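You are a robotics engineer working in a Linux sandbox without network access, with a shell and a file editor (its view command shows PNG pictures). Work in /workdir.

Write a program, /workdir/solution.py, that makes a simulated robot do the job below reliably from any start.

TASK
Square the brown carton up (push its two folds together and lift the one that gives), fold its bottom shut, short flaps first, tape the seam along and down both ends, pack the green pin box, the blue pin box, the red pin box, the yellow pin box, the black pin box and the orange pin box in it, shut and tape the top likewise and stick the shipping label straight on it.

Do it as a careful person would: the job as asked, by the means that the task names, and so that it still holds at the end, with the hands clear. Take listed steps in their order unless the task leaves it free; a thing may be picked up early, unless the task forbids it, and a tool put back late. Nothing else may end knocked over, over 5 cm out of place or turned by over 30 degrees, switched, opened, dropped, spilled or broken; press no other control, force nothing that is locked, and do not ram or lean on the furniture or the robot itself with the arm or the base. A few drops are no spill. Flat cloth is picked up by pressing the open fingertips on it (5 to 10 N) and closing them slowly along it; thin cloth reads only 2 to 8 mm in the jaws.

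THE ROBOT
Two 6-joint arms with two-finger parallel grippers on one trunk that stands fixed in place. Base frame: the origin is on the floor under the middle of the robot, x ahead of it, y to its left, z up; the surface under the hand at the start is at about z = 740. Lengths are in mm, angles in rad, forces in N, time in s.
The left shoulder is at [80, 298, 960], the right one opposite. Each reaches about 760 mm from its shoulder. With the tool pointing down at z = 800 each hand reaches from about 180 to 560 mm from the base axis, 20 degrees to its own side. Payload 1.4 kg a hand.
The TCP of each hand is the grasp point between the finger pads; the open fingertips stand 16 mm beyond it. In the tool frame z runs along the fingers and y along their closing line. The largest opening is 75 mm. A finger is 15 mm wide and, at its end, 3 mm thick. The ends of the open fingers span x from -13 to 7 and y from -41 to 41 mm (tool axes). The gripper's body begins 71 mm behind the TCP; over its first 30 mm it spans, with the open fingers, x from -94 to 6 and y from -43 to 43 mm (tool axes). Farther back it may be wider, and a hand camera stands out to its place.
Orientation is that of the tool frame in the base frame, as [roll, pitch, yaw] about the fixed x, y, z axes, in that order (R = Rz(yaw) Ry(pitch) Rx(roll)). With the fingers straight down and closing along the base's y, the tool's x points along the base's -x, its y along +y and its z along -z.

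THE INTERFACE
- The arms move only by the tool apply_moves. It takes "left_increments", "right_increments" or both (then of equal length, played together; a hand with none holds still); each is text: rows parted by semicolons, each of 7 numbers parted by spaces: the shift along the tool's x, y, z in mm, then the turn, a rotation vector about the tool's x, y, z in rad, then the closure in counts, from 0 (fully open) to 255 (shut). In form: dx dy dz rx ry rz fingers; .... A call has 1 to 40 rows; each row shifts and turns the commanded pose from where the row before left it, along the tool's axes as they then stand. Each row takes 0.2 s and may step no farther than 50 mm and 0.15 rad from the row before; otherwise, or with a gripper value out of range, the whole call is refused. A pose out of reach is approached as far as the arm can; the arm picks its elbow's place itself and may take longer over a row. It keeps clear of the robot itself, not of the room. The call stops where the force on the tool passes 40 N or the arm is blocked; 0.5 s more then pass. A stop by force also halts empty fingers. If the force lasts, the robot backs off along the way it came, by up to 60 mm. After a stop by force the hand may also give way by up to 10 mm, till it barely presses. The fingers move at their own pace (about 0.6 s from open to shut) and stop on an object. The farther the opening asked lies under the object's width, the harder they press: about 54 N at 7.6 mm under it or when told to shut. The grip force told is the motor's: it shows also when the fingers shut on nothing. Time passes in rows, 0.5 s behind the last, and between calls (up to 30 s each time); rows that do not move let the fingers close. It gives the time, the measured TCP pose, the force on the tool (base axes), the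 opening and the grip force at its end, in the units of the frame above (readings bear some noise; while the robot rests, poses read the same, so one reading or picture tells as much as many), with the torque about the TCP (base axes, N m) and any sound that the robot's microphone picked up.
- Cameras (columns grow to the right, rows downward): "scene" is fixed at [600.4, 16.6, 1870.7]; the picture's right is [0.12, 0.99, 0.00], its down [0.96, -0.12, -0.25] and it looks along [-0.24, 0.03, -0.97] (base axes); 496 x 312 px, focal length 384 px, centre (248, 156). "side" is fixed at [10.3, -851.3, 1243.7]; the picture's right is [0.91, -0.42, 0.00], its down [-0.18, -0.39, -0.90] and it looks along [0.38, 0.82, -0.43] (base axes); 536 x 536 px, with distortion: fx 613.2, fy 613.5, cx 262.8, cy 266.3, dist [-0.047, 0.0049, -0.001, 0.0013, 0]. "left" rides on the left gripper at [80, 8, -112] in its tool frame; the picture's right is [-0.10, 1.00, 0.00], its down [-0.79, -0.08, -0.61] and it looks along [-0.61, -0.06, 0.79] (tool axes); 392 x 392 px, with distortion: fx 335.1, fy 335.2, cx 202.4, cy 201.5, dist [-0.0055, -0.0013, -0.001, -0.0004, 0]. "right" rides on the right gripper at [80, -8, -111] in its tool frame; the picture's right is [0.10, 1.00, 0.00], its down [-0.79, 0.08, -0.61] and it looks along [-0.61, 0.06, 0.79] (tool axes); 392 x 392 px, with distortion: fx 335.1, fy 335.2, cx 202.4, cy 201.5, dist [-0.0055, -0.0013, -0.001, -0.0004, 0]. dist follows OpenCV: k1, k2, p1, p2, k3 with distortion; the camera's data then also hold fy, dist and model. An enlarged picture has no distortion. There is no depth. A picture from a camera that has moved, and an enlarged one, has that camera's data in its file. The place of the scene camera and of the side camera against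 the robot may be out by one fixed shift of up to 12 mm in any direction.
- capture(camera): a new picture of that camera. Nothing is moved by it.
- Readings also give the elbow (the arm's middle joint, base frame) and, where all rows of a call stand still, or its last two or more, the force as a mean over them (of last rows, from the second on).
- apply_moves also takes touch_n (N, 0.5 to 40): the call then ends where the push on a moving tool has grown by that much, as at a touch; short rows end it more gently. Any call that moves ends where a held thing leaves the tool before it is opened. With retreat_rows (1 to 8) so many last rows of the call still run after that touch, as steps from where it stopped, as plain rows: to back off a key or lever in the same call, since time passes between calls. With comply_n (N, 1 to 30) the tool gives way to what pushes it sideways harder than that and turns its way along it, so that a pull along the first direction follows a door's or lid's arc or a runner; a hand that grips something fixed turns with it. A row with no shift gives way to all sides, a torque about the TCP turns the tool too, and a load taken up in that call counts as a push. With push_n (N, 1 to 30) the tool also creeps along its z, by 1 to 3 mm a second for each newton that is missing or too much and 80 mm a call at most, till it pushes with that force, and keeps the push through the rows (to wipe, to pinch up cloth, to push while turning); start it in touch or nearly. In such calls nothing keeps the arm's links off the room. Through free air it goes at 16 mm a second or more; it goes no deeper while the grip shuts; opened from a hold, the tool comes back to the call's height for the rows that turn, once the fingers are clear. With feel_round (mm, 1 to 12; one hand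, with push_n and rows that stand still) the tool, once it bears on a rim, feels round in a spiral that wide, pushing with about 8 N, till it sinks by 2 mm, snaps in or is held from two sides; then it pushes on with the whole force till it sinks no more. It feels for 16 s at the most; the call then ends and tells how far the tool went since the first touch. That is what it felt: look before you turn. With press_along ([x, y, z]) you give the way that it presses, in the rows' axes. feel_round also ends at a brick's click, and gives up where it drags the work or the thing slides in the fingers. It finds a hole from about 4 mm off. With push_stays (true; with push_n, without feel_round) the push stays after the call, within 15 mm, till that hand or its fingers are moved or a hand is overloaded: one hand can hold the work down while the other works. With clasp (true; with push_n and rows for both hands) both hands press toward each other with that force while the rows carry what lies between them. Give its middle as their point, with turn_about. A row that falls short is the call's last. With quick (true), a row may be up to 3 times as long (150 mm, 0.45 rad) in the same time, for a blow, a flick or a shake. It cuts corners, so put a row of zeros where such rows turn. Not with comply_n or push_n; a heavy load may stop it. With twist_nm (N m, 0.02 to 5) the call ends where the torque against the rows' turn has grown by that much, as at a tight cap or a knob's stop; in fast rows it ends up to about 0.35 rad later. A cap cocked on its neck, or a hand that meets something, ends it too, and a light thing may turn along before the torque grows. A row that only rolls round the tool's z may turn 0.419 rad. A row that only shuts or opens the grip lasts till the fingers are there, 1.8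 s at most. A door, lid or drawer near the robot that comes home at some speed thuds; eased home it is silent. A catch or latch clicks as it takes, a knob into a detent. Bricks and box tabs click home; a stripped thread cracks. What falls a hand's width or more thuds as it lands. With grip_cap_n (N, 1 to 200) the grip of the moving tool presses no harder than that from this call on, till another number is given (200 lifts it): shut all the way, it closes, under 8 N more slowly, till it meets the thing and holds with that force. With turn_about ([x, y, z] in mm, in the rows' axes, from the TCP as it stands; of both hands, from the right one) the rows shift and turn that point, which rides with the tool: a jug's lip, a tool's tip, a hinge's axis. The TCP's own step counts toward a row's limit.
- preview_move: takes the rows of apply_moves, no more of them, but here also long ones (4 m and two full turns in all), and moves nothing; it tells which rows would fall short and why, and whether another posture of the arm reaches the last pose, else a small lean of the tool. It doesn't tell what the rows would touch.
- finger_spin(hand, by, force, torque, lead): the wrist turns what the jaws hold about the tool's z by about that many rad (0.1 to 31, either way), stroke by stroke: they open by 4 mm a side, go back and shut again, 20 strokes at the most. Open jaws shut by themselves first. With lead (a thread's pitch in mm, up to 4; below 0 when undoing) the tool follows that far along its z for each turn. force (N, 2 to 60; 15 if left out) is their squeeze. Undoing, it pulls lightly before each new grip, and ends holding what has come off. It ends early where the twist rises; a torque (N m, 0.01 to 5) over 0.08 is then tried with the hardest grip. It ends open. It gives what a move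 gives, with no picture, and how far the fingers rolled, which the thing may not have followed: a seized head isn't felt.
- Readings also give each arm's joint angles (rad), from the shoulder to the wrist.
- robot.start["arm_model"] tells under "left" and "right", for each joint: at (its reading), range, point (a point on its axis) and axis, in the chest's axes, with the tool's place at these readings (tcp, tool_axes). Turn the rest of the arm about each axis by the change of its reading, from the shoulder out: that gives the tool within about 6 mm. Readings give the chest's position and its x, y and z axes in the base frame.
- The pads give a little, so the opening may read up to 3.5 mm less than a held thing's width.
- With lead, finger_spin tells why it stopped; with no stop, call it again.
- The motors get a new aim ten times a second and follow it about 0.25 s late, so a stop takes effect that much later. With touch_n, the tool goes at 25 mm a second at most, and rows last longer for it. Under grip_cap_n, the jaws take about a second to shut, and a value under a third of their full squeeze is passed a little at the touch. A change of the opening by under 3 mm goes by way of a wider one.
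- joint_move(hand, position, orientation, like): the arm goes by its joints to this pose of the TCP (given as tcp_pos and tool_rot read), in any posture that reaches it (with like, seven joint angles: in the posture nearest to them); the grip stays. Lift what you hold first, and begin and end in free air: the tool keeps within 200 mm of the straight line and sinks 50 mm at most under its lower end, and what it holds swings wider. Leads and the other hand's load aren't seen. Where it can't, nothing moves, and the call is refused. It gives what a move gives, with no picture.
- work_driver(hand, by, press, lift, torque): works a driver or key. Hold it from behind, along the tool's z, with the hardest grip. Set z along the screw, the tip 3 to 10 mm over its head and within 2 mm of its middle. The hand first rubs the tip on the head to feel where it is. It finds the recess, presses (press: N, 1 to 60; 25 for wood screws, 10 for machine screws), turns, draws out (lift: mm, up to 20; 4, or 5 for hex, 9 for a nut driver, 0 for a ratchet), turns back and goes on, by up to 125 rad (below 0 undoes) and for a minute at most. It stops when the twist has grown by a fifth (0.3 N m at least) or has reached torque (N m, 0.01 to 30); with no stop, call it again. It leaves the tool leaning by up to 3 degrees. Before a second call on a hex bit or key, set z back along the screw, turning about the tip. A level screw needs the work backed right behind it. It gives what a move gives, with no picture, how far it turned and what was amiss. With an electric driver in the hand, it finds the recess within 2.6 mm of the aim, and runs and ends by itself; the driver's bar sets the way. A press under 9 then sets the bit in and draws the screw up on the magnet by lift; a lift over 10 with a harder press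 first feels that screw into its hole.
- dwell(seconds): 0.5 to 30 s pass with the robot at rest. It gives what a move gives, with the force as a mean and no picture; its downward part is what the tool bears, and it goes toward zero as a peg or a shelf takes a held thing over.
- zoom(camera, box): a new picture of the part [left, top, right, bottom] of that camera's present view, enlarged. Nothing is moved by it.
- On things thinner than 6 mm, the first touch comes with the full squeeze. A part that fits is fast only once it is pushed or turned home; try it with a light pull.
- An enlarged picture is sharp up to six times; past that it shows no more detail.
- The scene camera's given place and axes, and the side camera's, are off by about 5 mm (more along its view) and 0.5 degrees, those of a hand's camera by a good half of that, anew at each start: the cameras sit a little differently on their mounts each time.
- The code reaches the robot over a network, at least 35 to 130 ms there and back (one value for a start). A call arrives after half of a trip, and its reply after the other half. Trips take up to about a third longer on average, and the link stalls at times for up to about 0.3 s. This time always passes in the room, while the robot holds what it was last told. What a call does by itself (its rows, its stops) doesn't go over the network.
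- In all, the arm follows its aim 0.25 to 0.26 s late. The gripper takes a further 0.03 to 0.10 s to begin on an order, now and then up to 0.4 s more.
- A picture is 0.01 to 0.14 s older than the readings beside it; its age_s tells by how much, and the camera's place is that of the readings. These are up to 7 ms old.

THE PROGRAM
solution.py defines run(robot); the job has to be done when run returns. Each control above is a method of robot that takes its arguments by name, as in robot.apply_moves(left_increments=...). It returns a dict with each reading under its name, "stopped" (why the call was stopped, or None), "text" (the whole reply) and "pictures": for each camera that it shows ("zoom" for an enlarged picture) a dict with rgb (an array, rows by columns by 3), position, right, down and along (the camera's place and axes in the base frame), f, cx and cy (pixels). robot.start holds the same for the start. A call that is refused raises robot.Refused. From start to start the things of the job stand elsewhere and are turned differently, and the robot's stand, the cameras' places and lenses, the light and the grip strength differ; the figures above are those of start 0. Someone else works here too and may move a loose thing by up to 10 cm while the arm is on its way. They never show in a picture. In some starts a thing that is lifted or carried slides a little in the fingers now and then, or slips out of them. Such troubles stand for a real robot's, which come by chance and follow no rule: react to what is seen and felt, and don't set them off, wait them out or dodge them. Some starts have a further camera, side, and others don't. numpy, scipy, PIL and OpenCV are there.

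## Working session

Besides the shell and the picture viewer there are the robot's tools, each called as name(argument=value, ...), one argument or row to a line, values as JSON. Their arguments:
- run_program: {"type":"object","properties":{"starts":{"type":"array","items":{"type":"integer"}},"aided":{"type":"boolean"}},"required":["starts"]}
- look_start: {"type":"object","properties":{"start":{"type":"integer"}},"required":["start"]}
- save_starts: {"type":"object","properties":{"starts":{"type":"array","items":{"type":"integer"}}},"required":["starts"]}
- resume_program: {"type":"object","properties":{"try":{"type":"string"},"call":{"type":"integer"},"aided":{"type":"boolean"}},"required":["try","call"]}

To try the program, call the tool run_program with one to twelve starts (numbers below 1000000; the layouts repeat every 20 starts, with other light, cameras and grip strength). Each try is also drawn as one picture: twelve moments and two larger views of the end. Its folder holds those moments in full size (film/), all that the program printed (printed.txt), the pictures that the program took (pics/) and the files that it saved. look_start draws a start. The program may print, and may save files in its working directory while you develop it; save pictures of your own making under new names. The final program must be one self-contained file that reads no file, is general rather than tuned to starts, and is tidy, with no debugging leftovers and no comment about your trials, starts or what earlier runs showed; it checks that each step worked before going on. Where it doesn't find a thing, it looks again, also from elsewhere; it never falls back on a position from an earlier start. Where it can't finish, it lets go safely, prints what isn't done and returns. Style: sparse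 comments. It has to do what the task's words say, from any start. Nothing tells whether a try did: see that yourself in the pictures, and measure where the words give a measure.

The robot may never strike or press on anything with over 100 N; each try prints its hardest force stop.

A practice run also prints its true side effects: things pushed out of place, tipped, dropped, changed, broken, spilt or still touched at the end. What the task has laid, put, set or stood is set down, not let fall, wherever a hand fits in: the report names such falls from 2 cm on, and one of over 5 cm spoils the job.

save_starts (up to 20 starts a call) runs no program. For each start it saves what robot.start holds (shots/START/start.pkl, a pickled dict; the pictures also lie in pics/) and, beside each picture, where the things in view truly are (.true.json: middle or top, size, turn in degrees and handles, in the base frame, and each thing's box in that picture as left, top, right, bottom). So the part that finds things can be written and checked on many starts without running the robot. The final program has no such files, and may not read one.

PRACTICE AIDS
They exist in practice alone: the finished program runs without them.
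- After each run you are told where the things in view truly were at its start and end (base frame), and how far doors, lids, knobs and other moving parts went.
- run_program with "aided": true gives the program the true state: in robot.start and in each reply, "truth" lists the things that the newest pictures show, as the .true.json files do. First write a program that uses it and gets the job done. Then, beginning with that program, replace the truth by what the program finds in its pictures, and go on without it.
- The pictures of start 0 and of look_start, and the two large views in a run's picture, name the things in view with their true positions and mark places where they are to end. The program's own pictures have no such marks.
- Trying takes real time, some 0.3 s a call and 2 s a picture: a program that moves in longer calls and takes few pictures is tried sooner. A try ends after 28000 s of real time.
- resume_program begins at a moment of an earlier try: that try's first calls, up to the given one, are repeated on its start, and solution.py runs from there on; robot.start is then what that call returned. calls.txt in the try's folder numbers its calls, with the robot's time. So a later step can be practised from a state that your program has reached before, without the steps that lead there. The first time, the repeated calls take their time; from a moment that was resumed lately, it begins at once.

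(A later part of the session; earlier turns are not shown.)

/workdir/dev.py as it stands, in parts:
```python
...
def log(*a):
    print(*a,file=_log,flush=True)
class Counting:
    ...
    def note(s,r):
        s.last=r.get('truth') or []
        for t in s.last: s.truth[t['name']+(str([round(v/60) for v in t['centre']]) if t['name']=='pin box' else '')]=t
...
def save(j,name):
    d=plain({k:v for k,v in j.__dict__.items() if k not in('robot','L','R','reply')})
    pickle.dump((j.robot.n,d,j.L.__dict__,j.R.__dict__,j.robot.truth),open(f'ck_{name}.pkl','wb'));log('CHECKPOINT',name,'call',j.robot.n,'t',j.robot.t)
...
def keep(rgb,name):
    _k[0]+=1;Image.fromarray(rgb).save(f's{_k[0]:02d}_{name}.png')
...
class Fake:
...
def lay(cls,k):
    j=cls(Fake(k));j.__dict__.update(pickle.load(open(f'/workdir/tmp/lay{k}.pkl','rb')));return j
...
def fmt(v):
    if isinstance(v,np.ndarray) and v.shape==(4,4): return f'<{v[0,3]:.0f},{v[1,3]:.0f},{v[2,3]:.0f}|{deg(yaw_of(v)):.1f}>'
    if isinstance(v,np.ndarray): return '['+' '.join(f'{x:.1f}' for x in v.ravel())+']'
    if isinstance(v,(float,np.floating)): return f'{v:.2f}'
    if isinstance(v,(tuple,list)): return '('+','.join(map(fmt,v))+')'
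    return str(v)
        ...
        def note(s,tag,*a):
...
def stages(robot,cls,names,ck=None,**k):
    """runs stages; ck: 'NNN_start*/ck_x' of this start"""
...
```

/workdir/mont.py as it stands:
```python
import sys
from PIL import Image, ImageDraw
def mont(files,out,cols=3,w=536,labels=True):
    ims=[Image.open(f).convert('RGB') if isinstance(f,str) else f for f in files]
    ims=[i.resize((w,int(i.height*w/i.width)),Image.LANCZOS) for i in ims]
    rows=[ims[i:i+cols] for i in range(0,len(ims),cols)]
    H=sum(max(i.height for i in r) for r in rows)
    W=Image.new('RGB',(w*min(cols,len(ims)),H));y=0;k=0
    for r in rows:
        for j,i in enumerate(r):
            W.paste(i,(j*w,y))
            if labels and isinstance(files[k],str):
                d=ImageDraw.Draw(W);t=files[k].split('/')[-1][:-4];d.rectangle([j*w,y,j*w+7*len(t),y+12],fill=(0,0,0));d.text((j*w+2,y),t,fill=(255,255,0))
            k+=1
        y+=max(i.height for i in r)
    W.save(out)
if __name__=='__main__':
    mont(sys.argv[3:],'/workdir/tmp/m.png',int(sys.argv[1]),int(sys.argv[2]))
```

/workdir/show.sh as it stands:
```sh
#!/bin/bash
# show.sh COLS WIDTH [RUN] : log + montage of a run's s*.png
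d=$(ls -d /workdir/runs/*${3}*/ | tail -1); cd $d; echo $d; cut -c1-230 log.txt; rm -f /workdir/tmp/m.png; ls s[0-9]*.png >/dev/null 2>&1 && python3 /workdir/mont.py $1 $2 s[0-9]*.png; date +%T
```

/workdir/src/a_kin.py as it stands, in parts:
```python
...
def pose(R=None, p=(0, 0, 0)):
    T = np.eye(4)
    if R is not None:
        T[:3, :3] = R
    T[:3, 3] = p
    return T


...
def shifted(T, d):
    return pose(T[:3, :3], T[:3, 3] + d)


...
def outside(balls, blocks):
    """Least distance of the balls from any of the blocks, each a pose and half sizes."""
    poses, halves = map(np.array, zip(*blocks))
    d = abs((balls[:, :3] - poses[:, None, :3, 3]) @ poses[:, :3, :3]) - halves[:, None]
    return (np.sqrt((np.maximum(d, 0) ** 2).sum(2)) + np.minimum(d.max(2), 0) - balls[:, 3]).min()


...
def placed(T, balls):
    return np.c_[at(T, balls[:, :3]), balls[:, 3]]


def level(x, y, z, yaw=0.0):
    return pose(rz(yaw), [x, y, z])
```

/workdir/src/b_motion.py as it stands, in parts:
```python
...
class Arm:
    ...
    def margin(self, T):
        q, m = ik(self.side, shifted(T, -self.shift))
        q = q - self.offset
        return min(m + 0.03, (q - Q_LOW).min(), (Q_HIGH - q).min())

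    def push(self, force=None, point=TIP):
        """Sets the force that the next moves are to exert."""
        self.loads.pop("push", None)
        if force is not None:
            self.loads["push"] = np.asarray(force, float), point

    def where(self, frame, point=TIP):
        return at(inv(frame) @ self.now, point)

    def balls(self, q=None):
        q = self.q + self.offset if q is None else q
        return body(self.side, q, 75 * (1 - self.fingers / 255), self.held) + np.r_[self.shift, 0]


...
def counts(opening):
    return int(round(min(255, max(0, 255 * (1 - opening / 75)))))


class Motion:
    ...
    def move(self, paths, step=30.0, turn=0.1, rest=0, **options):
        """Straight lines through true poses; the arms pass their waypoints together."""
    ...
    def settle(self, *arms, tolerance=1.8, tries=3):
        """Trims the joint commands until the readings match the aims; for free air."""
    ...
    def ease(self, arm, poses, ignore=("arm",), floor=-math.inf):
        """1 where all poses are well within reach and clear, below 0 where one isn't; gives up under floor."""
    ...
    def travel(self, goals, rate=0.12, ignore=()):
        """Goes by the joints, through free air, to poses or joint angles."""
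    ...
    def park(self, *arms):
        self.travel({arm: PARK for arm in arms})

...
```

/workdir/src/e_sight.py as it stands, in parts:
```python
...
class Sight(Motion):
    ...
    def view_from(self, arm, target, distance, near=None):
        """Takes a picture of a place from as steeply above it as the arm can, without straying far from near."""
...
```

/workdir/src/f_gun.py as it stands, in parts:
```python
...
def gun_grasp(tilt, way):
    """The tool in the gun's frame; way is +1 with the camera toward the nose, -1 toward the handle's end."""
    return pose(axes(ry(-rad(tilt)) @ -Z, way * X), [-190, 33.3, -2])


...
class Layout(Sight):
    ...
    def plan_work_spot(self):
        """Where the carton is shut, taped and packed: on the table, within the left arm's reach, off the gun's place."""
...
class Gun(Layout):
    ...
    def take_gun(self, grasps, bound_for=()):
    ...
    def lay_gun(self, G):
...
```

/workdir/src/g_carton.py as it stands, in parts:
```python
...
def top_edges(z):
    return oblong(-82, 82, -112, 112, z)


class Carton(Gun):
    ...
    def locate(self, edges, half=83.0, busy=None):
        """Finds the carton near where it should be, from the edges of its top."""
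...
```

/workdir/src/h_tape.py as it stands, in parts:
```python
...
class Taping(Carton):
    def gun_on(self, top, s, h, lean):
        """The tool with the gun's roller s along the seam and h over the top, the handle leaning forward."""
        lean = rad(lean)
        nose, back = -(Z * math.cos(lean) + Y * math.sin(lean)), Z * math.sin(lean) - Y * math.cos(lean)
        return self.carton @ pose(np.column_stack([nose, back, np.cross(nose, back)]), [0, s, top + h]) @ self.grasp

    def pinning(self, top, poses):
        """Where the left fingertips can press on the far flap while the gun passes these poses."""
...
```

```bash
cd /workdir && ./show.sh 4 400
```

```text
/workdir/runs/043_start0/
278s #170 locate 0.30 <383,-42,740|51.5> from <382,-45,740|49.8> C[330, -103, 869] yaw-38 tilt90 backW=92 bbf=90 fbf=90 lbf=93 leftW=88 rbf=91 rightW=88
CHECKPOINT fix call 170 t 278.2
304s #186 roll -126 -46.00 [-0.7 -129.0 -46.3]  
305s #187 roll -125 -46.00 [-1.0 -124.9 -47.4] heard: rip 
305s #188 wall C[329, -104, 869] yaw-38 tilt90 backW=92 bbf=90 fbf=90 gun[495, -136, 1022] yaw-35 tilt91 lbf=93 leftW=88 rbf=91
307s #189 roll -125 -22 [0.9 -124.7 -23.6]  
308s #190 roll -125 -8 [5.2 -125.1 -8.0]  
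309s #191 roll -125 -1 [8.1 -117.7 5.3]  
310s #192 roll -125 5 [6.2 -107.1 9.1]  
310s #193 corner C[329, -104, 869] yaw-38 tilt90 backW=92 bbf=90 fbf=90 gun[486, -124, 1079] yaw-23 tilt93 lbf=93 leftW=88 rbf=91
   SOUND 194 ['heard: snap, rip']
312s #194 roll -103.12 6 [3.8 -91.0 11.0] heard: snap, rip 
314s #195 roll -55 5 [4.1 -58.4 11.4] heard: rip, rip 
314s #196 laid C[329, -104, 869] yaw-38 tilt90 backW=92 bbf=90 fbf=90 gun[433, -86, 1080] yaw-33 tilt92 lbf=93 leftW=88 rbf=91
314s #196 clasp (-20,1.10,0.40,45) 0.36 
   TEXT 197 left hand out of reach, approached as far as the arm can: row 2 (row 2: the arm would meet the other arm; short by 22.0 mm and 0.07 rad)
323s #202 pinned C[327, -104, 869] yaw-39 tilt90 backW=92 bbf=90 fbf=90 gun[432, -85, 1080] yaw-32 tilt92 lbf=93 leftW=88 rbf=91
326s #203 roll 0 5 [5.9 0.3 12.0] heard: rip, rip 
329s #204 roll 45 5 [2.2 42.6 11.7] heard: rip 
331s #205 roll 90 5 [-1.6 83.0 11.6] heard: rip, rip 
332s #206 roll 104 5 [-0.6 94.5 12.3]  
333s #207 roll 112 5 [-1.5 101.9 12.5] heard: rip 
334s #208 roll 119 5 [-1.8 104.2 12.3]  
335s #209 roll 125 5 [-0.5 112.4 12.5]  
336s #210 roll 131 5 [-1.2 126.8 3.4]  
336s #211 roll 137 5 [-4.2 131.6 -5.0]  
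336s #212 edge C[327, -104, 869] yaw-39 tilt90 backW=92 bbf=90 fbf=90 gun[227, 78, 1048] yaw-38 tilt90 lbf=93 leftW=88 rbf=91
338s #213 roll 125 -14 [-3.3 130.3 -22.4]  
   SOUND 214 ['heard: snap, rip']
340s #214 roll 125 -49.00 [0.1 129.8 -47.6] heard: snap, rip 
340s #215 down C[327, -104, 869] yaw-39 tilt90 backW=92 bbf=90 fbf=90 gun[234, 72, 1007] yaw-37 tilt92 lbf=93 leftW=88 rbf=91
   SOUND 216 ['heard: snap']
343s #216 roll 125 -49.00 [2.0 131.8 -51.7] heard: snap 
344s #217 roll 125 -49.00 [4.0 134.4 -49.4]  
346s #218 roll 125 -49.00 [10.1 137.0 -42.8]  
346s #219 cut C[327, -104, 869] yaw-39 tilt90 backW=92 bbf=90 fbf=90 gun[276, 46, 1025] yaw-31 tilt93 lbf=93 leftW=88 rbf=91
347s #220 roll 145 -46.00 [3.2 145.7 -44.0]  
349s #221 roll 150 -10 [1.5 150.0 -14.8]  
350s #222 roll 150 25 [2.7 151.2 21.0]  
351s #223 roll 150 60 [3.0 150.5 58.7]  
351s #224 away C[327, -104, 869] yaw-39 tilt90 backW=92 bbf=90 fbf=90 gun[302, 20, 1119] yaw39 tilt91 lbf=93 leftW=88 rbf=91
CHECKPOINT tape call 234 t 372.5
20:05:00
```

View /workdir/tmp/m.png

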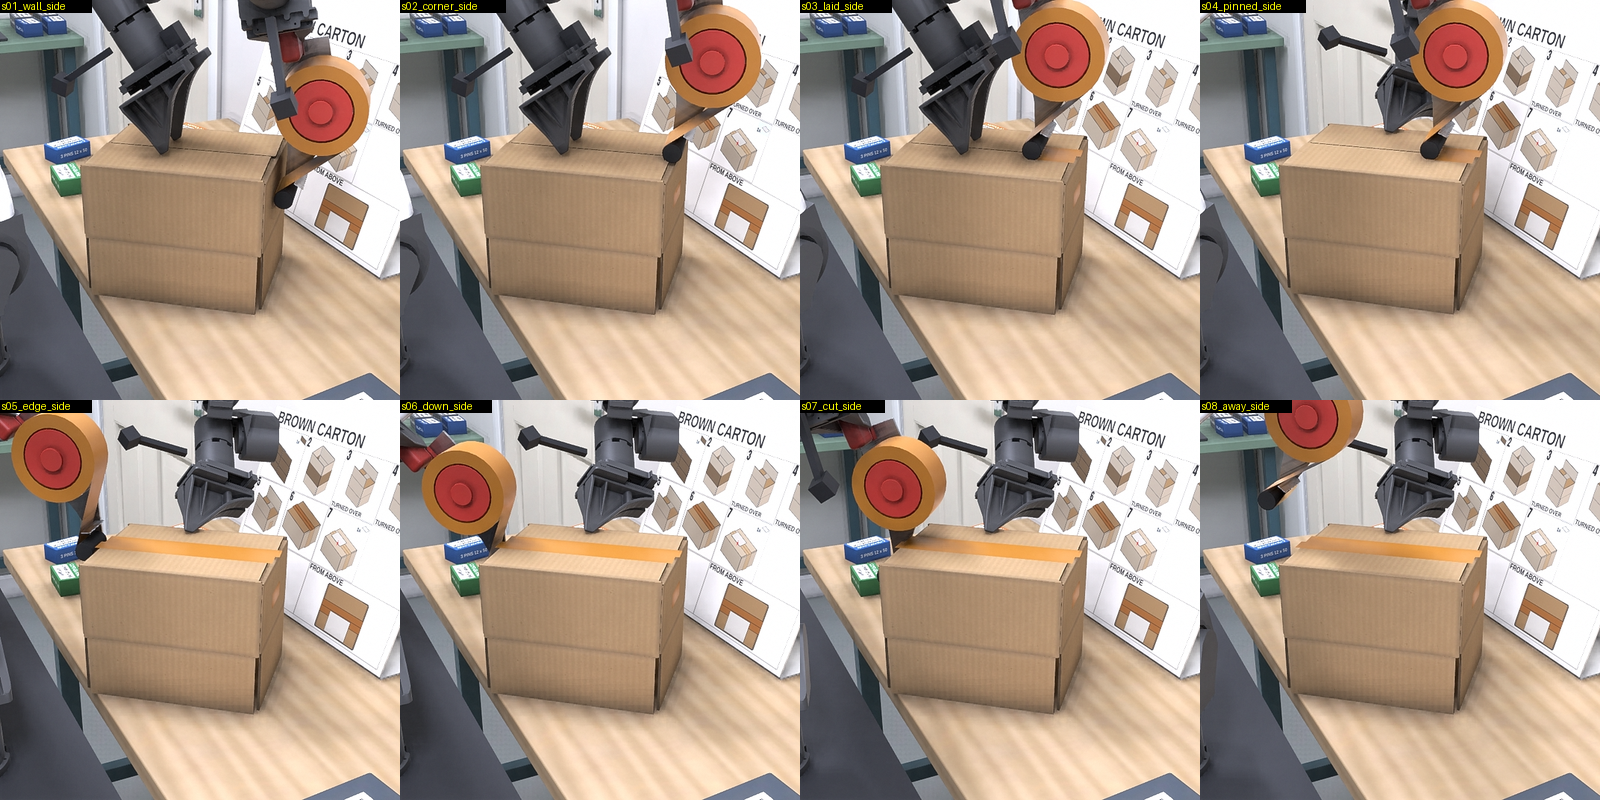

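```bash
cd /workdir && for r in 033 034; do echo == $r; cut -c1-150 runs/${r}_start0/log.txt | grep -v CHECK | head -42; done; python3 - <<'E'
from PIL import Image
a=Image.open('runs/043_start0/s08_away_side.png');print(a.size)
w,h=a.size
b=Image.new('RGB',(1000,500))
b.paste(a.crop((int(w*.55),int(h*.28),int(w*.8),int(h*.53))).resize((500,500),Image.BICUBIC),(0,0))
b.paste(a.crop((int(w*.15),int(h*.23),int(w*.4),int(h*.48))).resize((500,500),Image.BICUBIC),(500,0))
b.save('tmp/m.png')
E
```

```text
== 033
[[10.3 -1.1  8.6]
 [-1.1 13.3 -2.8]
 [ 8.6 -2.8  9.7]]
-125 -40 [  13.2 -121.7  -28.8] drag [ 3.1 -1.1] F [ 0.  -3.4 -5.2] dr [ 0.   3.  -0.2] L [-2.  19.5  7.5]
-125 -30 [  11.3 -121.5  -19.6] drag [ 3.  -1.8] F [-0.3 -3.7 -5.8] dr [-0.   2.6 -0.3] L [-2.  19.5  7.5]
   SOUND 196 None ['heard: rip']
-125 -20 [   6.7 -120.8  -14.1] drag [ 2.9 -2.2] F [ 0.2 -3.7 -4.9] dr [-0.2  1.8 -0.1] L [-2.  19.5  7.5]
-125 -10 [   4.2 -119.1   -5.1] drag [ 2.5 -2.2] F [ 0.4 -2.4 -3.5] dr [-0.5  1.4 -0.1] L [-2.1 20.1  6.7]
-125 -2 [  6.7 -93.    5.1] drag [ 2.2 -2.4] F [-0.2 -0.6 -4.2] dr [-3.9  2.  -2.6] L [-2.1 20.1  6.7]
up C[334, -93, 869] yaw-54 tilt90 fbf=91 bbf=91 lbf=102 red tape gun[478, -143, 1077] yaw-36 tilt92 rbf=100 backW=91 rightW=89 [  6.7 -93.    5.1] ['r
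   SOUND 200 None ['heard: rip']
-124 5 [ -1.7 -70.1   3.8] drag [-2.9  1.9] F [-0.1 -1.3 -2. ] dr [-7.3 -0.  -4.1] L [-2.1 20.1  6.7]
-121 9 [ -1.5 -87.8   3.3] drag [-6.4  5.1] F [-2.4  0.8 -2.5] dr [-4.4 -0.2 -2.4] L [-2.1 20.1  6.7]
   SOUND 202 None ['heard: rip']
-116 12 [  -7.3 -151.1    2. ] drag [-2.6  2.8] F [-0.4 -0.5 -4.4] dr [ 4.7 -1.4  3.2] L [-2.1 20.1  6.7]
   SOUND 203 None ['heard: snap']
-113 12 [ -21.6 -131.6  -12.3] drag [-2.2  6.1] F [-1.4  0.1 -4.2] dr [ 1.9 -4.3  2.5] L [-2.1 20.1  6.7]
corner C[334, -93, 869] yaw-54 tilt90 fbf=91 bbf=91 lbf=102 red tape gun[477, -165, 1062] yaw-70 tilt86 rbf=100 backW=91 rightW=89 [ -21.6 -131.6  -12
-103 12 [   3.1 -117.5   -0.7] drag [-1.   4.7] F [ 0.2 -1.  -3.1] dr [ 1.7 -0.7  1.2] L [-2.1 20.1  6.7]
-90 12 [   1.5 -112.9    0.2] drag [0.9 2.9] F [ 0.7 -2.  -3.4] dr [ 2.6 -0.7  2.1] L [-2.1 20.1  6.7]
   SOUND 207 None ['heard: rip']
-75 12 [  7.3 -66.4   3.8] drag [0.6 1.6] F [ 0.5 -0.2  0.7] dr [-1.   0.3 -0.5] L [-2.  19.6  7. ]
top C[334, -93, 869] yaw-54 tilt90 fbf=91 bbf=91 lbf=102 red tape gun[455, -104, 1080] yaw-51 tilt91 rbf=100 backW=91 rightW=89 [  7.3 -66.4   3.8] ['
== 034
-70 6 [  0.8 -62.1   2.1] F [ 1.4 -1.5  3.3] dr [-1.3 -0.  -0.5] L [-2.  19.6  7. ]
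[-0.33, 0.25, -0.1]
loff C[334, -93, 869] yaw-54 tilt90 fbf=91 bbf=91 lbf=102 red tape gun[449, -104, 1079] yaw-51 tilt91 rbf=100 backW=91 leftW=89 [  0.8 -62.1   2.1] ['
   SOUND 212 None ['heard: rip']
lon C[333, -94, 869] yaw-54 tilt90 bbf=91 backW=91 red tape gun[453, -109, 1080] yaw-52 tilt91 rbf=100 lbf=102 fbf=91 rightW=89 [  2.7 -70.5   1.9] ['
   SOUND 215 None ['heard: rip, rip']
-40 6 [ 3.4 -6.1  3.8] F [-0.4 -0.1  0.1] dr [-4.9  0.7 -2.7] L [61.8 -6.   7. ]
   SOUND 216 None ['heard: rip, rip']
0 6 [ 7.  31.6  4.2] F [-0.8 -1.8 -0.1] dr [-5.   1.7 -2.7] L [61.8 -6.   7. ]
s0 C[333, -94, 869] yaw-54 tilt90 bbf=91 backW=91 red tape gun[379, -7, 1079] yaw-46 tilt92 rbf=100 lbf=102 fbf=91 rightW=89 [ 7.  31.6  4.2] ['red ta
   SOUND 218 None ['heard: rip']
   TEXT 218 right hand out of reach, approached as far as the arm can: row 7 (row 7: the arm would meet the other arm; short by 5.0 mm and 0.0 rad)
40 6 [ 8.2 48.1  4.1] F [-1.1 -1.5  1.1] dr [-8.4  1.7 -2. ] L [61.8 -6.   7. ]
   TEXT 219 right hand out of reach, approached as far as the arm can: row 1 (row 1: the arm would meet the other arm; short by 6.0 mm and 0.017 rad)
70 6 [ 8.2 48.1  4.1] F [-1.4 -1.4  0.3] dr [-14.    1.6  -2.1] L [61.8 -6.   7. ]
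   TEXT 220 right hand out of reach, approached as far as the arm can: row 1 (row 1: the arm would meet the other arm; short by 6.0 mm and 0.0 rad)
90 6 [ 8.2 48.1  4.1] F [-0.2 -2.   0. ] dr [-17.7   1.6  -2.1] L [61.8 -5.9  6. ]
s90 C[333, -94, 869] yaw-54 tilt90 bbf=91 backW=91 red tape gun[363, 16, 1078] yaw-48 tilt93 rbf=100 lbf=102 fbf=91 rightW=89 [ 8.2 48.1  4.1] ['red t
(536, 536)
```

View /workdir/tmp/m.png

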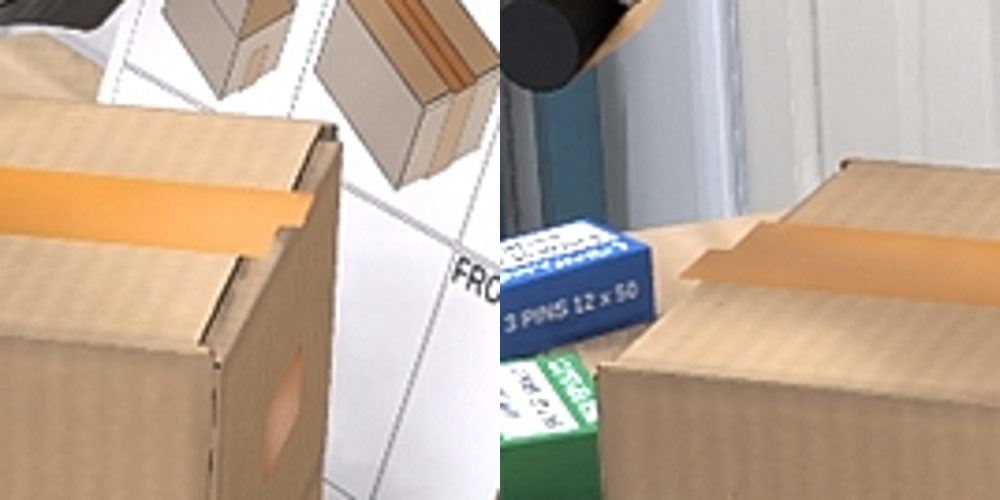

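```bash
cd /workdir
cat > solution.py <<'E'
exec(open('/workdir/dev.py').read())
top=180
def ready(j):
    j.packed=[];j.locate(top_edges(180)+[(0,0,-110,110,180)],busy=j.L)
    j.take_gun([TAPING_GRASP]);R=j.R
    j.travel({R: j.gun_on(top, -170, -40, 12)});j.move({R: j.gun_on(top, -150, -55, 12)});j.settle(R)
def test(j):
    L,R,C=j.L,j.R,j.carton;roller=inv(j.grasp)[:3,3];trim=np.zeros(3)
    def roll(s,h,lean,along,up,free=(0,0,0),**o):
        R.push(C[:3,:3]@vec(0,along,up),roller);j.heard=''
        j.move({R:shifted(j.gun_on(top,s,h,lean),C[:3,:3]@trim)},**{'step':6,**o})
        p=R.where(C,roller)-top*Z;trim[:]+=np.multiply(free,vec(0,s,h)-p)
        log(j.robot.n,s,h,lean,'F',along,up,p,'trim',trim,j.heard[7:]);return p
    W=(.5,0,.6);T=(.5,.6,0);A=(.6,.6,.6)
    roll(-126,-55,12,0,0);roll(-125,-55,12,6.5,0,W,rest=3)
    for h in(-42,-30,-18,-9): roll(-125,h,12,6.5,1.5,W,step=4)
    j.note('wall')
    roll(-125,-9,12,3,.7,W);roll(-125,-9,12,.3,0,W)
    roll(-123,6,12,0,0,W);roll(-114,14,12,0,0,A);roll(-105,14,12,0,0,A);trim[2]=0
    roll(-105,12,12,0,-2,T);roll(-105,12,12,0,-6,T,rest=2)
    j.note('corner')
    roll(-80,12,14,1,-6,T);roll(-55,12,16,1,-6,T)
    ends = [(0, 5, 26), (45, 5, 36), (90, 5, 46), (125, 5, 46), (125, -TAIL, 42), (150, -TAIL, 25)]
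    pin, over = j.pinning(top, [j.gun_on(top, *e) for e in ends])
    L.push();j.move({L: shifted(L.aim, 25 * Z)}, step=12);L.fingers = 255
    j.travel({L: over});j.move({L: pin}, step=10);L.push(-15 * Z);j.move({L: pin}, rest=2)
    for s,f in((-25,4),(5,3),(35,2)): roll(s,12,20+(s+55)/5.5,.7,-f,T)
    roll(35,12,36,0,-6,T,rest=2);j.note('laid')
    roll(60,12,42,.8,-6,T);roll(85,12,48,.8,-6,T);roll(97,12,48,.8,-6,T);roll(105,12,48,.8,-6,T)
    roll(105,12,48,.4,-3,T);roll(105,12,48,0,-.3,T);roll(119,12,48,0,0,T);roll(128,2,48,0,0,A);roll(128,-9,48,0,0,A);trim[1]=0
    roll(125,-9,48,-2,0,W);roll(125,-9,48,-6,0,W,rest=2);j.note('edge')
    for h in(-20,-32,-44,-55): roll(125,h,48,-6,-1,W,step=4)
    j.note('down')
    for lean in(43,38,33,28): roll(125,-55,lean,-4,0,W,rest=2)
    roll(145,-55,25,0,0);roll(150,30,10,0,0,step=15)
    R.push();L.push();j.move({L:over});j.park(L);j.lay_gun(j.gun_spot);j.note('away')
    j.focus=at(C,[0,-113,160]),70;j.note('away')
    v=j.view_from(L,at(C,[0,113,150]),200);keep(v.rgb,'end')
def run(robot):
    stages(robot,Packing,[ready,test],'042_start0/ck_shut_bottom',pics=('corner','laid','away'),quiet=('way',))
E
```

```text
(no output)
```

resume_program(
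  try="042_start0",
  call=168,
  aided=true,
)

```text
start 0: the program ran to its end; ended at 393 s after 78 calls; force stops 0; side effects: none; picture: runs/044_start0/film.png
truly, at the start (base frame, mm): brown carton middle [435.0, 86.0, 742.0], turned -84.0 degrees; pin box middle [315.0, 317.0, 755.0], turned -93.0 degrees; brown carton inside top [393.0, 82.0, 823.0], turned -84.0 degrees; pin box middle [355.0, 459.0, 755.0], turned -163.0 degrees; pin box middle [396.0, 262.0, 755.0], turned -49.0 degrees; pin box middle [507.0, 438.0, 755.0], turned -114.0 degrees; pin box middle [525.0, 305.0, 755.0], turned -119.0 degrees; pin box middle [601.0, 437.0, 755.0], turned -71.0 degrees; shipping label middle [326.0, -472.0, 815.0], turned -85.0 degrees; brown carton front bottom flap middle [347.0, 78.0, 742.0], turned to 0.0 degrees (shut 90.0, open 0.0); brown carton left bottom flap middle [347.0, 108.0, 748.0], turned to 0.0 degrees (shut 90.0, open 0.0); brown carton back bottom flap middle [362.0, -81.0, 751.0], turned to 0.0 degrees (shut 90.0, open 0.0); brown carton right bottom flap middle [369.0, -111.0, 745.0], turned to -0.0 degrees (shut 90.0, open 0.0); brown carton left wall middle [432.0, 116.0, 748.0], turned to 2.0 degrees (shut 90.0, open 0.0); brown carton back wall middle [451.0, -73.0, 751.0], turned to 178.0 degrees (shut 90.0, open 0.0); brown carton right wall middle [454.0, -103.0, 745.0], turned to 2.0 degrees (shut 90.0, open 0.0)
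truly, at the end (base frame, mm): brown carton middle [329.0, -104.0, 869.0], turned -39.0 degrees; pin box middle [315.0, 317.0, 755.0], turned -93.0 degrees; brown carton inside top [380.0, -40.0, 911.0], turned -39.0 degrees; pin box middle [355.0, 459.0, 755.0], turned -163.0 degrees; pin box middle [396.0, 262.0, 755.0], turned -49.0 degrees; pin box middle [507.0, 438.0, 755.0], turned -114.0 degrees; pin box middle [525.0, 305.0, 755.0], turned -119.0 degrees; pin box middle [601.0, 437.0, 755.0], turned -71.0 degrees; shipping label middle [326.0, -472.0, 815.0], turned -85.0 degrees; brown carton left bottom flap middle [325.0, 2.0, 911.0], turned to 92.7 degrees (shut 90.0, open 0.0); brown carton left wall middle [294.0, 28.0, 869.0], turned to 88.0 degrees (shut 90.0, open 0.0); red tape gun middle [558.0, -434.0, 769.0], turned 54.0 degrees; brown carton back bottom flap middle [409.0, -11.0, 917.0], turned to 90.3 degrees (shut 90.0, open 0.0); brown carton front bottom flap middle [354.0, -72.0, 917.0], turned to 90.3 degrees (shut 90.0, open 0.0); brown carton back wall middle [435.0, 21.0, 869.0], turned to 92.0 degrees (shut 90.0, open 0.0); brown carton left top flap middle [294.0, 28.0, 784.0], turned to 0.0 degrees (shut 90.0, open 0.0)
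truly, parts that move: brown carton front bottom flap turns from 90 (shut) to 0 (open) degrees: 0 at the start, 0 to 90.4 on the way, 90.3 at the end; brown carton left bottom flap turns from 90 (shut) to 0 (open) degrees: 0 at the start, 0 to 92.8 on the way, 92.7 at the end; brown carton back bottom flap turns from 90 (shut) to 0 (open) degrees: 0 at the start, 0 to 90.3 on the way, 90.3 at the end; brown carton right bottom flap turns from 90 (shut) to 0 (open) degrees: -0 at the start, -0 to 91.1 on the way, 90.9 at the end; brown carton left wall turns from 90 (shut) to 0 (open) degrees: 2 at the start, 2 to 88.1 on the way, 88 at the end; brown carton back wall turns from 90 (shut) to 0 (open) degrees: 178 at the start, 91.9 to 178 on the way, 92 at the end; brown carton right wall turns from 90 (shut) to 0 (open) degrees: 2 at the start, 2 to 88.1 on the way, 88 at the end; brown carton right top flap turns from 90 (shut) to 0 (open) degrees: -0 at the start, -0 to -0 on the way, -0 at the end
```

```bash
cd /workdir && ./show.sh 5 320 | grep -v SOUND | cut -c1-130
```

```text
/workdir/runs/044_start0/
278s #170 locate 0.30 <383,-42,740|51.5> from <382,-45,740|49.8> C[330, -103, 869] yaw-38 tilt90 backW=92 bbf=90 fbf=90 lbf=93 lef
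CHECKPOINT ready call 184 t 301.7
185 -126 -55 12 F 0 0 [  -2.6 -128.3  -54.9] trim [0. 0. 0.] 
186 -125 -55 12 F 6.5 0 [  -2.5 -122.8  -56.6] trim [1.2 0.  0.9] 
187 -125 -42 12 F 6.5 1.5 [  -0.6 -122.7  -44.7] trim [1.5 0.  2.6] rip
188 -125 -30 12 F 6.5 1.5 [   0.3 -122.8  -31.7] trim [1.4 0.  3.6] 
189 -125 -18 12 F 6.5 1.5 [  -0.  -122.6  -18.1] trim [1.4 0.  3.7] rip
190 -125 -9 12 F 6.5 1.5 [   0.  -122.6   -8.8] trim [1.4 0.  3.5] 
310s #190 wall 
191 -125 -9 12 F 3 0.7 [  -0.1 -121.6   -8.5] trim [1.4 0.  3.3] 
192 -125 -9 12 F 0.3 0 [  -1.  -124.3   -8.8] trim [1.9 0.  3.1] 
193 -123 6 12 F 0 0 [  -2.3 -125.1    3.6] trim [3.1 0.  4.6] 
194 -114 14 12 F 0 0 [   0.3 -116.2   10.2] trim [2.9 1.3 6.8] 
195 -105 14 12 F 0 0 [   3.1 -107.3   17.9] trim [1.  2.7 4.5] 
196 -105 12 12 F 0 -2 [  -1.5 -103.8   11.1] trim [1.8 2.  0. ] 
197 -105 12 12 F 0 -6 [  -1.5 -103.5   10.6] trim [2.6 1.1 0. ] rip
317s #198 corner C[329, -104, 869] yaw-38 tilt90 backW=92 bbf=90 fbf=90 gun[477, -121, 1079] yaw-37 tilt91 lbf=93 leftW=88 rbf=91
199 -80 12 14 F 1 -6 [  0.8 -78.9  11.9] trim [2.2 0.5 0. ] rip
200 -55 12 16 F 1 -6 [  0.1 -55.9  11. ] trim [2.1 1.  0. ] rip
321s #200 clasp (-20,1.10,0.40,45) 0.36 
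   TEXT 201 left hand out of reach, approached as far as the arm can: row 2 (row 2: the arm would meet the other arm; short by 20.
206 -25 12 25.454545454545453 F 0.7 -4 [  2.2 -23.9  11.4] trim [1.  0.4 0. ] rip, rip
207 5 12 30.909090909090907 F 0.7 -3 [ 0.2  9.1 11.1] trim [ 0.9 -2.1  0. ] 
208 35 12 36.36363636363636 F 0.7 -2 [-0.6 34.5 12.8] trim [ 1.2 -1.8  0. ] 
209 35 12 36 F 0 -6 [-0.3 34.5 12.7] trim [ 1.4 -1.5  0. ] snap, rip
337s #210 laid C[327, -105, 869] yaw-39 tilt90 backW=92 bbf=90 fbf=90 gun[322, 1, 1075] yaw-36 tilt91 lbf=93 leftW=88 rbf=91
211 60 12 42 F 0.8 -6 [-2.6 55.2 11.9] trim [2.6 1.3 0. ] rip
212 85 12 48 F 0.8 -6 [-2.4 78.2 11.2] trim [3.8 5.4 0. ] rip
213 97 12 48 F 0.8 -6 [ 0.7 96.3 11.6] trim [3.5 5.8 0. ] rip
214 105 12 48 F 0.8 -6 [  1.  105.7  12. ] trim [2.9 5.4 0. ] rip
215 105 12 48 F 0.4 -3 [  0.2 104.8  12.6] trim [2.9 5.5 0. ] 
216 105 12 48 F 0 -0.3 [ -1.3 103.4  12.3] trim [3.5 6.5 0. ] 
217 119 12 48 F 0 0 [  0.6 119.8  13.5] trim [3.2 6.  0. ] 
218 128 2 48 F 0 0 [  0.8 126.6   5. ] trim [ 2.8  6.9 -1.8] 
219 128 -9 48 F 0 0 [  1.9 130.3  -4. ] trim [ 1.6  5.5 -4.8] 
220 125 -9 48 F -2 0 [  0.6 129.6 -12.1] trim [ 1.4  0.  -3. ] 
221 125 -9 48 F -6 0 [  0.9 128.5 -13.4] trim [ 0.9  0.  -0.4] rip
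351s #221 edge 
222 125 -20 48 F -6 -1 [  1.  128.6 -19. ] trim [ 0.4  0.  -1. ] rip
223 125 -32 48 F -6 -1 [  0.5 128.1 -28.2] trim [ 0.2  0.  -3.3] 
224 125 -44 48 F -6 -1 [  1.8 128.4 -41.2] trim [-0.7  0.  -4.9] rip
225 125 -55 48 F -6 -1 [ -0.  128.  -53.3] trim [-0.7  0.  -6. ] 
356s #225 down 
226 125 -55 43 F -4 0 [  0.8 128.1 -59.8] trim [-1.1  0.  -3.1] snap
227 125 -55 38 F -4 0 [  1.3 129.7 -57.6] trim [-1.8  0.  -1.5] 
228 125 -55 33 F -4 0 [  3.5 131.3 -51.8] trim [-3.5  0.  -3.4] 
229 125 -55 28 F -4 0 [  6.5 133.7 -46.1] trim [-6.8  0.  -8.7] 
230 145 -55 25 F 0 0 [  0.7 145.1 -55.3] trim [-6.8  0.  -8.7] 
231 150 30 10 F 0 0 [ -6.5 148.4  16.9] trim [-6.8  0.  -8.7] 
389s #243 away C[329, -104, 869] yaw-39 tilt90 ftf=0 gun[558, -434, 769] yaw54 tilt0 rbf=91 rightW=88 rtf=-0
389s #244 away C[329, -104, 869] yaw-39 tilt90 ftf=0 gun[558, -434, 769] yaw54 tilt0 rbf=91 rightW=88 rtf=-0
CHECKPOINT test call 246 t 392.6
20:12:41
```

View /workdir/tmp/m.png

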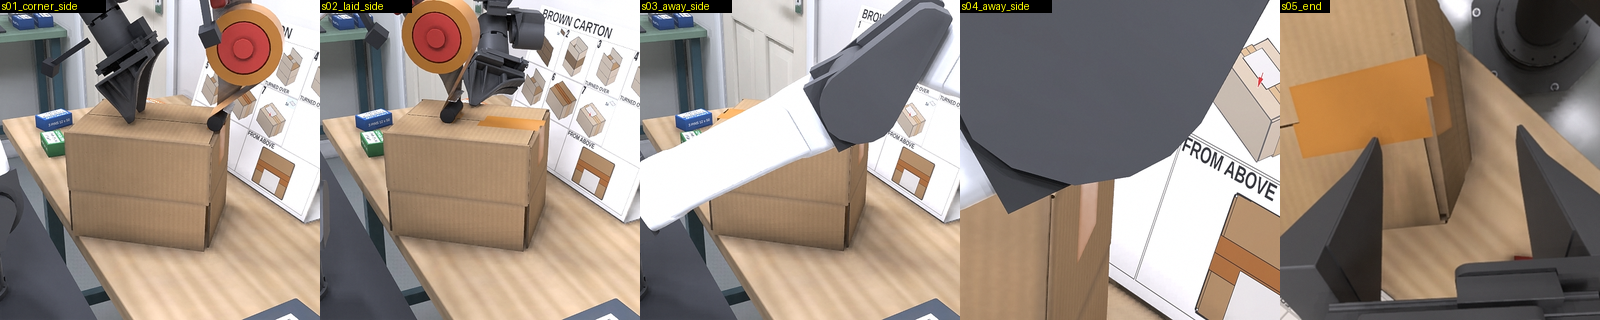

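```bash
cd /workdir
cat > t_w.py <<'E'
exec(open('dev.py').read())
rows=[]
for k in range(20):
    j=lay(Packing,k);j.gun_home=j.gun;j.plan_work_spot();rows.append((int(j.leaflet[0,3]),k,int(j.leaflet[1,3]),j.work_spot[:2,3].astype(int).tolist()))
print(sorted(rows))
j=lay(Packing,0);R=j.R;j.blocks={}
keys=[(-150,-55,12),(-125,0,12),(-55,12,16),(40,12,36),(105,12,50),(128,5,50),(128,-55,50),(140,-55,38)]
for x,y in((311,-115),(311,-60),(340,-95),(365,-75),(420,-20)):
  for tilt in(20,5,-10):
    out=[]
    for yaw in(20,30,40,52,64):
        j.carton=level(x,y,TABLE,rad(yaw));j.grasp=gun_grasp(tilt,1);R.held=placed(inv(j.grasp),GUN_BALLS)
        P=[j.gun_on(top,*e) for top in(180,102) for e in keys]
        m=[R.margin(T) for T in P];B=[R.balls(R.ik(T))[4:] for T in P]
        out.append(f'{yaw}: m{min(m):.2f}@{np.argmin(m)} ma{min(outside(b,[MAST]) for b in B):.0f} pl{min(outside(b,[PLATFORM]) for b in B):.0f}')
    print(x,y,tilt,' | '.join(out))
E
python3 t_w.py
```

```text
[(470, 4, -64, [310, -110]), (471, 9, 79, [311, -110]), (475, 2, -17, [315, -110]), (486, 10, -98, [286, -125]), (487, 6, -137, [327, -100]), (490, 14, -37, [330, -100]), (491, 15, -119, [331, -100]), (520, 13, 82, [360, -45]), (535, 7, -88, [365, -75]), (540, 12, 82, [380, -10]), (544, 5, 31, [364, -75]), (545, 3, 28, [365, -75]), (580, 11, -43, [360, -80]), (580, 16, 4, [360, -80]), (580, 19, 65, [360, -80]), (582, 1, 5, [362, -75]), (588, 0, 40, [358, -80]), (591, 18, -87, [371, -70]), (595, 8, 32, [365, -75]), (651, 17, -32, [421, -20])]
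311 -115 20 20: m0.21@5 ma19 pl1 | 30: m0.24@5 ma-14 pl1 | 40: m0.29@5 ma-50 pl1 | 52: m0.35@5 ma-58 pl-15 | 64: m0.30@15 ma-50 pl-33
311 -115 5 20: m0.05@8 ma12 pl-19 | 30: m0.14@8 ma-21 pl-20 | 40: m0.25@8 ma-52 pl-20 | 52: m0.21@11 ma-38 pl-20 | 64: m0.02@15 ma-23 pl-33
311 -115 -10 20: m-0.19@8 ma13 pl-3 | 30: m-0.25@8 ma-17 pl-12 | 40: m-0.29@14 ma-38 pl-28 | 52: m-0.48@14 ma-33 pl-39 | 64: m-0.83@14 ma-9 pl-39
311 -60 20 20: m-0.01@5 ma19 pl1 | 30: m0.25@5 ma-11 pl1 | 40: m0.31@5 ma-40 pl1 | 52: m0.39@5 ma-69 pl-15 | 64: m0.46@15 ma-53 pl-33
311 -60 5 20: m0.08@8 ma13 pl-19 | 30: m0.15@8 ma-15 pl-20 | 40: m0.25@8 ma-43 pl-20 | 52: m0.30@14 ma-69 pl-20 | 64: m0.16@14 ma-57 pl-33
311 -60 -10 20: m-0.16@8 ma14 pl-3 | 30: m-0.19@8 ma-10 pl-12 | 40: m-0.19@8 ma-38 pl-28 | 52: m-0.27@14 ma-41 pl-39 | 64: m-0.49@14 ma-48 pl-39
340 -95 20 20: m0.24@5 ma35 pl2 | 30: m0.29@5 ma9 pl1 | 40: m0.36@5 ma-22 pl1 | 52: m0.44@5 ma-54 pl1 | 64: m0.31@15 ma-32 pl-5
340 -95 5 20: m0.13@8 ma31 pl10 | 30: m0.22@8 ma6 pl-13 | 40: m0.34@8 ma-23 pl-20 | 52: m0.21@14 ma-34 pl-20 | 64: m0.06@15 ma-28 pl-20
340 -95 -10 20: m-0.18@8 ma34 pl-1 | 30: m-0.19@8 ma13 pl1 | 40: m-0.21@14 ma-9 pl-5 | 52: m-0.40@14 ma-5 pl-11 | 64: m-0.71@14 ma-10 pl-13
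365 -75 20 20: m0.26@5 ma48 pl18 | 30: m0.33@5 ma26 pl2 | 40: m0.41@5 ma2 pl1 | 52: m0.52@5 ma-29 pl1 | 64: m0.35@14 ma-20 pl1
365 -75 5 20: m0.22@8 ma45 pl35 | 30: m0.32@8 ma25 pl12 | 40: m0.38@14 ma4 pl-5 | 52: m0.22@14 ma-17 pl-16 | 64: m0.08@14 ma-3 pl-18
365 -75 -10 20: m-0.15@8 ma49 pl-0 | 30: m-0.14@8 ma32 pl2 | 40: m-0.14@14 ma16 pl1 | 52: m-0.32@14 ma6 pl-3 | 64: m-0.58@14 ma6 pl-5
420 -20 20 20: m-0.28@5 ma66 pl70 | 30: m0.42@5 ma54 pl45 | 40: m0.53@5 ma39 pl27 | 52: m0.67@5 ma24 pl16 | 64: m0.53@14 ma15 pl14
420 -20 5 20: m0.46@5 ma67 pl47 | 30: m0.56@8 ma56 pl40 | 40: m0.49@14 ma43 pl30 | 52: m0.32@14 ma34 pl19 | 64: m0.16@14 ma33 pl13
420 -20 -10 20: m-0.05@8 ma71 pl6 | 30: m-0.01@8 ma63 pl3 | 40: m0.04@8 ma56 pl4 | 52: m-0.12@14 ma54 pl5 | 64: m-0.31@14 ma61 pl4
```

```bash
cd /workdir && cat > t_l.py <<'E'
exec(open('dev.py').read())
def pinch(al,pitch,way,x=0):
    z=rz(rad(al))@rx(-rad(pitch))@Y
    return tip([x,-44,0],z,way*np.cross(z,Z))
opts=[(0,15),(0,30),(0,45),(0,60),(45,30),(-45,30),(90,10),(90,30),(-90,10),(-90,30)]
print('      ',*[f'{o!s:>11}' for o in opts])
for k in range(20):
    j=lay(Packing,k);R=j.R;R.fingers=counts(24);o=[]
    for al,p in opts:
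        e=[]
        for w in(1,-1):
            T=j.label@pinch(al,p,w,26*np.sin(rad(al)))
            e.append(j.ease(R,[T,T@pose(None,-35*Z),shifted(T,50*Z)],('arm','gun','label','feeder')))
        o.append(' '.join(f'{max(v,-.9):5.1f}' for v in e))
    print(f'{k:2d}',fmt(j.label)[:-3].ljust(18),*o,sep='|')
E
python3 t_l.py; python3 - <<'E'
from PIL import Image
import glob
print(glob.glob('/workdir/runs/04[0-4]_start0/pics/*')[:3])
a=Image.open('/workdir/start0/pics/000_side.png');a.save('/workdir/tmp/m.png')
E
```

```text
           (0, 15)     (0, 30)     (0, 45)     (0, 60)    (45, 30)   (-45, 30)    (90, 10)    (90, 30)   (-90, 10)   (-90, 30)
 0|<324,-474,815|-84 | -0.9  -0.8| -0.9  -0.7| -0.9   1.0| -0.9   1.0| -0.5   0.2| -0.8  -0.9| -0.9  -0.9| -0.9  -0.9|  0.5  -0.9|  1.0  -0.9
 1|<398,-469,815|-82 | -0.9   1.0| -0.9   1.0| -0.9   1.0| -0.9   1.0| -0.9   0.3|  0.0  -0.4| -0.9  -0.9| -0.9  -0.9|  0.5  -0.9|  1.0  -0.9
 2|<402,-497,815|-111| -0.9  -0.9| -0.1   0.3|  0.7   1.0|  1.0   1.0| -0.9   1.0|  1.0  -0.9| -0.9  -0.9| -0.5  -0.9| -0.9  -0.5|  0.5  -0.9
 3|<371,-444,815|-89 | -0.9  -0.7| -0.4   0.8| -0.3   1.0| -0.1   1.0| -0.9   1.0|  0.2  -0.8| -0.9  -0.9| -0.9  -0.9|  0.5  -0.3|  1.0  -0.9
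 4|<407,-555,815|-109| -0.9  -0.2|  0.4   1.0|  0.7   1.0|  0.7   1.0| -0.9   1.0|  1.0   0.2| -0.9  -0.9| -0.9  -0.9| -0.7  -0.4|  1.0  -0.9
 5|<370,-437,815|-89 | -0.9  -0.9| -0.5   0.7| -0.2   1.0|  0.0   1.0| -0.9   1.0|  0.2  -0.8| -0.9  -0.9| -0.9  -0.9|  0.4  -0.1|  1.0  -0.9
 6|<305,-610,815|-69 | -0.8  -0.5| -0.9   0.9| -0.9   1.0| -0.9   1.0| -0.9  -0.9| -0.3   1.0| -0.9  -0.9| -0.9  -0.9| -0.9  -0.9|  0.5  -0.0
 7|<295,-572,815|-77 | -0.9   0.9| -0.9   1.0| -0.9   1.0| -0.9   1.0| -0.9  -0.9| -0.4   0.6| -0.9  -0.9| -0.9  -0.9| -0.9  -0.9|  0.5  -0.4
 8|<448,-455,815|-126| -0.7  -0.9|  0.8   0.2|  1.0   1.0|  1.0   1.0| -0.2   1.0|  1.0  -0.9| -0.2  -0.9| -0.9   1.0| -0.9  -0.9| -0.9  -0.9
 9|<242,-426,815|-80 | -0.9  -0.9| -0.9  -0.9| -0.9  -0.2| -0.9   0.3|  0.4   0.3| -0.9  -0.9| -0.9  -0.9| -0.7  -0.9| -0.9  -0.9| -0.9  -0.9
10|<350,-634,815|-89 | -0.9   0.8| -0.9   1.0| -0.9   1.0| -0.9   1.0| -0.9  -0.9|  0.5   0.8| -0.9  -0.9| -0.9  -0.9|  0.7  -0.8|  1.0  -0.7
11|<418,-536,815|-102| -0.9   0.2|  0.5   1.0|  0.4   1.0|  0.4   1.0| -0.9   1.0|  1.0   0.4| -0.9  -0.9| -0.9  -0.9|  0.0  -0.9|  1.0  -0.9
12|<374,-440,815|-69 | -0.9   0.8| -0.9   1.0| -0.9   1.0| -0.9   1.0| -0.4  -0.4| -0.7  -0.5| -0.9  -0.9| -0.9  -0.9|  0.5  -0.9|  1.0  -0.9
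13|<481,-416,815|-112| -0.9  -0.9|  0.7   0.4|  1.0   1.0|  1.0   1.0| -0.9   1.0|  1.0  -0.9| -0.9  -0.9| -0.9  -0.1| -0.9  -0.9| -0.9  -0.7
14|<325,-495,815|-90 | -0.9  -0.7| -0.9  -0.5| -0.9   1.0| -0.9   1.0| -0.7   0.4| -0.6  -0.9| -0.9  -0.9| -0.9  -0.9|  0.5  -0.9|  1.0  -0.9
15|<382,-644,815|-77 | -0.9   0.8| -0.9   1.0| -0.9   1.0| -0.9   1.0| -0.9  -0.9|  0.9   1.0| -0.9  -0.9| -0.9  -0.9| -0.0  -0.9|  1.0   0.4
16|<511,-459,815|-119| -0.3  -0.9|  1.0   1.0|  1.0   1.0|  1.0   1.0| -0.4   1.0|  1.0  -0.9| -0.9  -0.9| -0.9  -0.2| -0.9  -0.9| -0.9  -0.9
17|<474,-501,815|-90 | -0.5   0.9|  0.3   1.0|  0.1   1.0|  0.0   1.0| -0.9   0.9|  1.0   0.7| -0.9  -0.9| -0.9  -0.9|  0.5  -0.9|  1.0  -0.9
18|<367,-580,815|-106| -0.9   0.5|  0.1   1.0| -0.0   1.0|  0.0   1.0| -0.9   1.0|  0.9   0.1| -0.9  -0.9| -0.9  -0.9|  0.5  -0.9|  1.0  -0.9
19|<415,-419,815|-77 | -0.9   1.0| -0.8   1.0| -0.8   1.0| -0.6   1.0| -0.9   0.6|  0.1  -0.5| -0.9  -0.9| -0.9  -0.9|  0.5  -0.9|  1.0  -0.9
['/workdir/runs/043_start0/pics/252_zoom.png', '/workdir/runs/043_start0/pics/203_zoom.png', '/workdir/runs/043_start0/pics/231_zoom.json']
```

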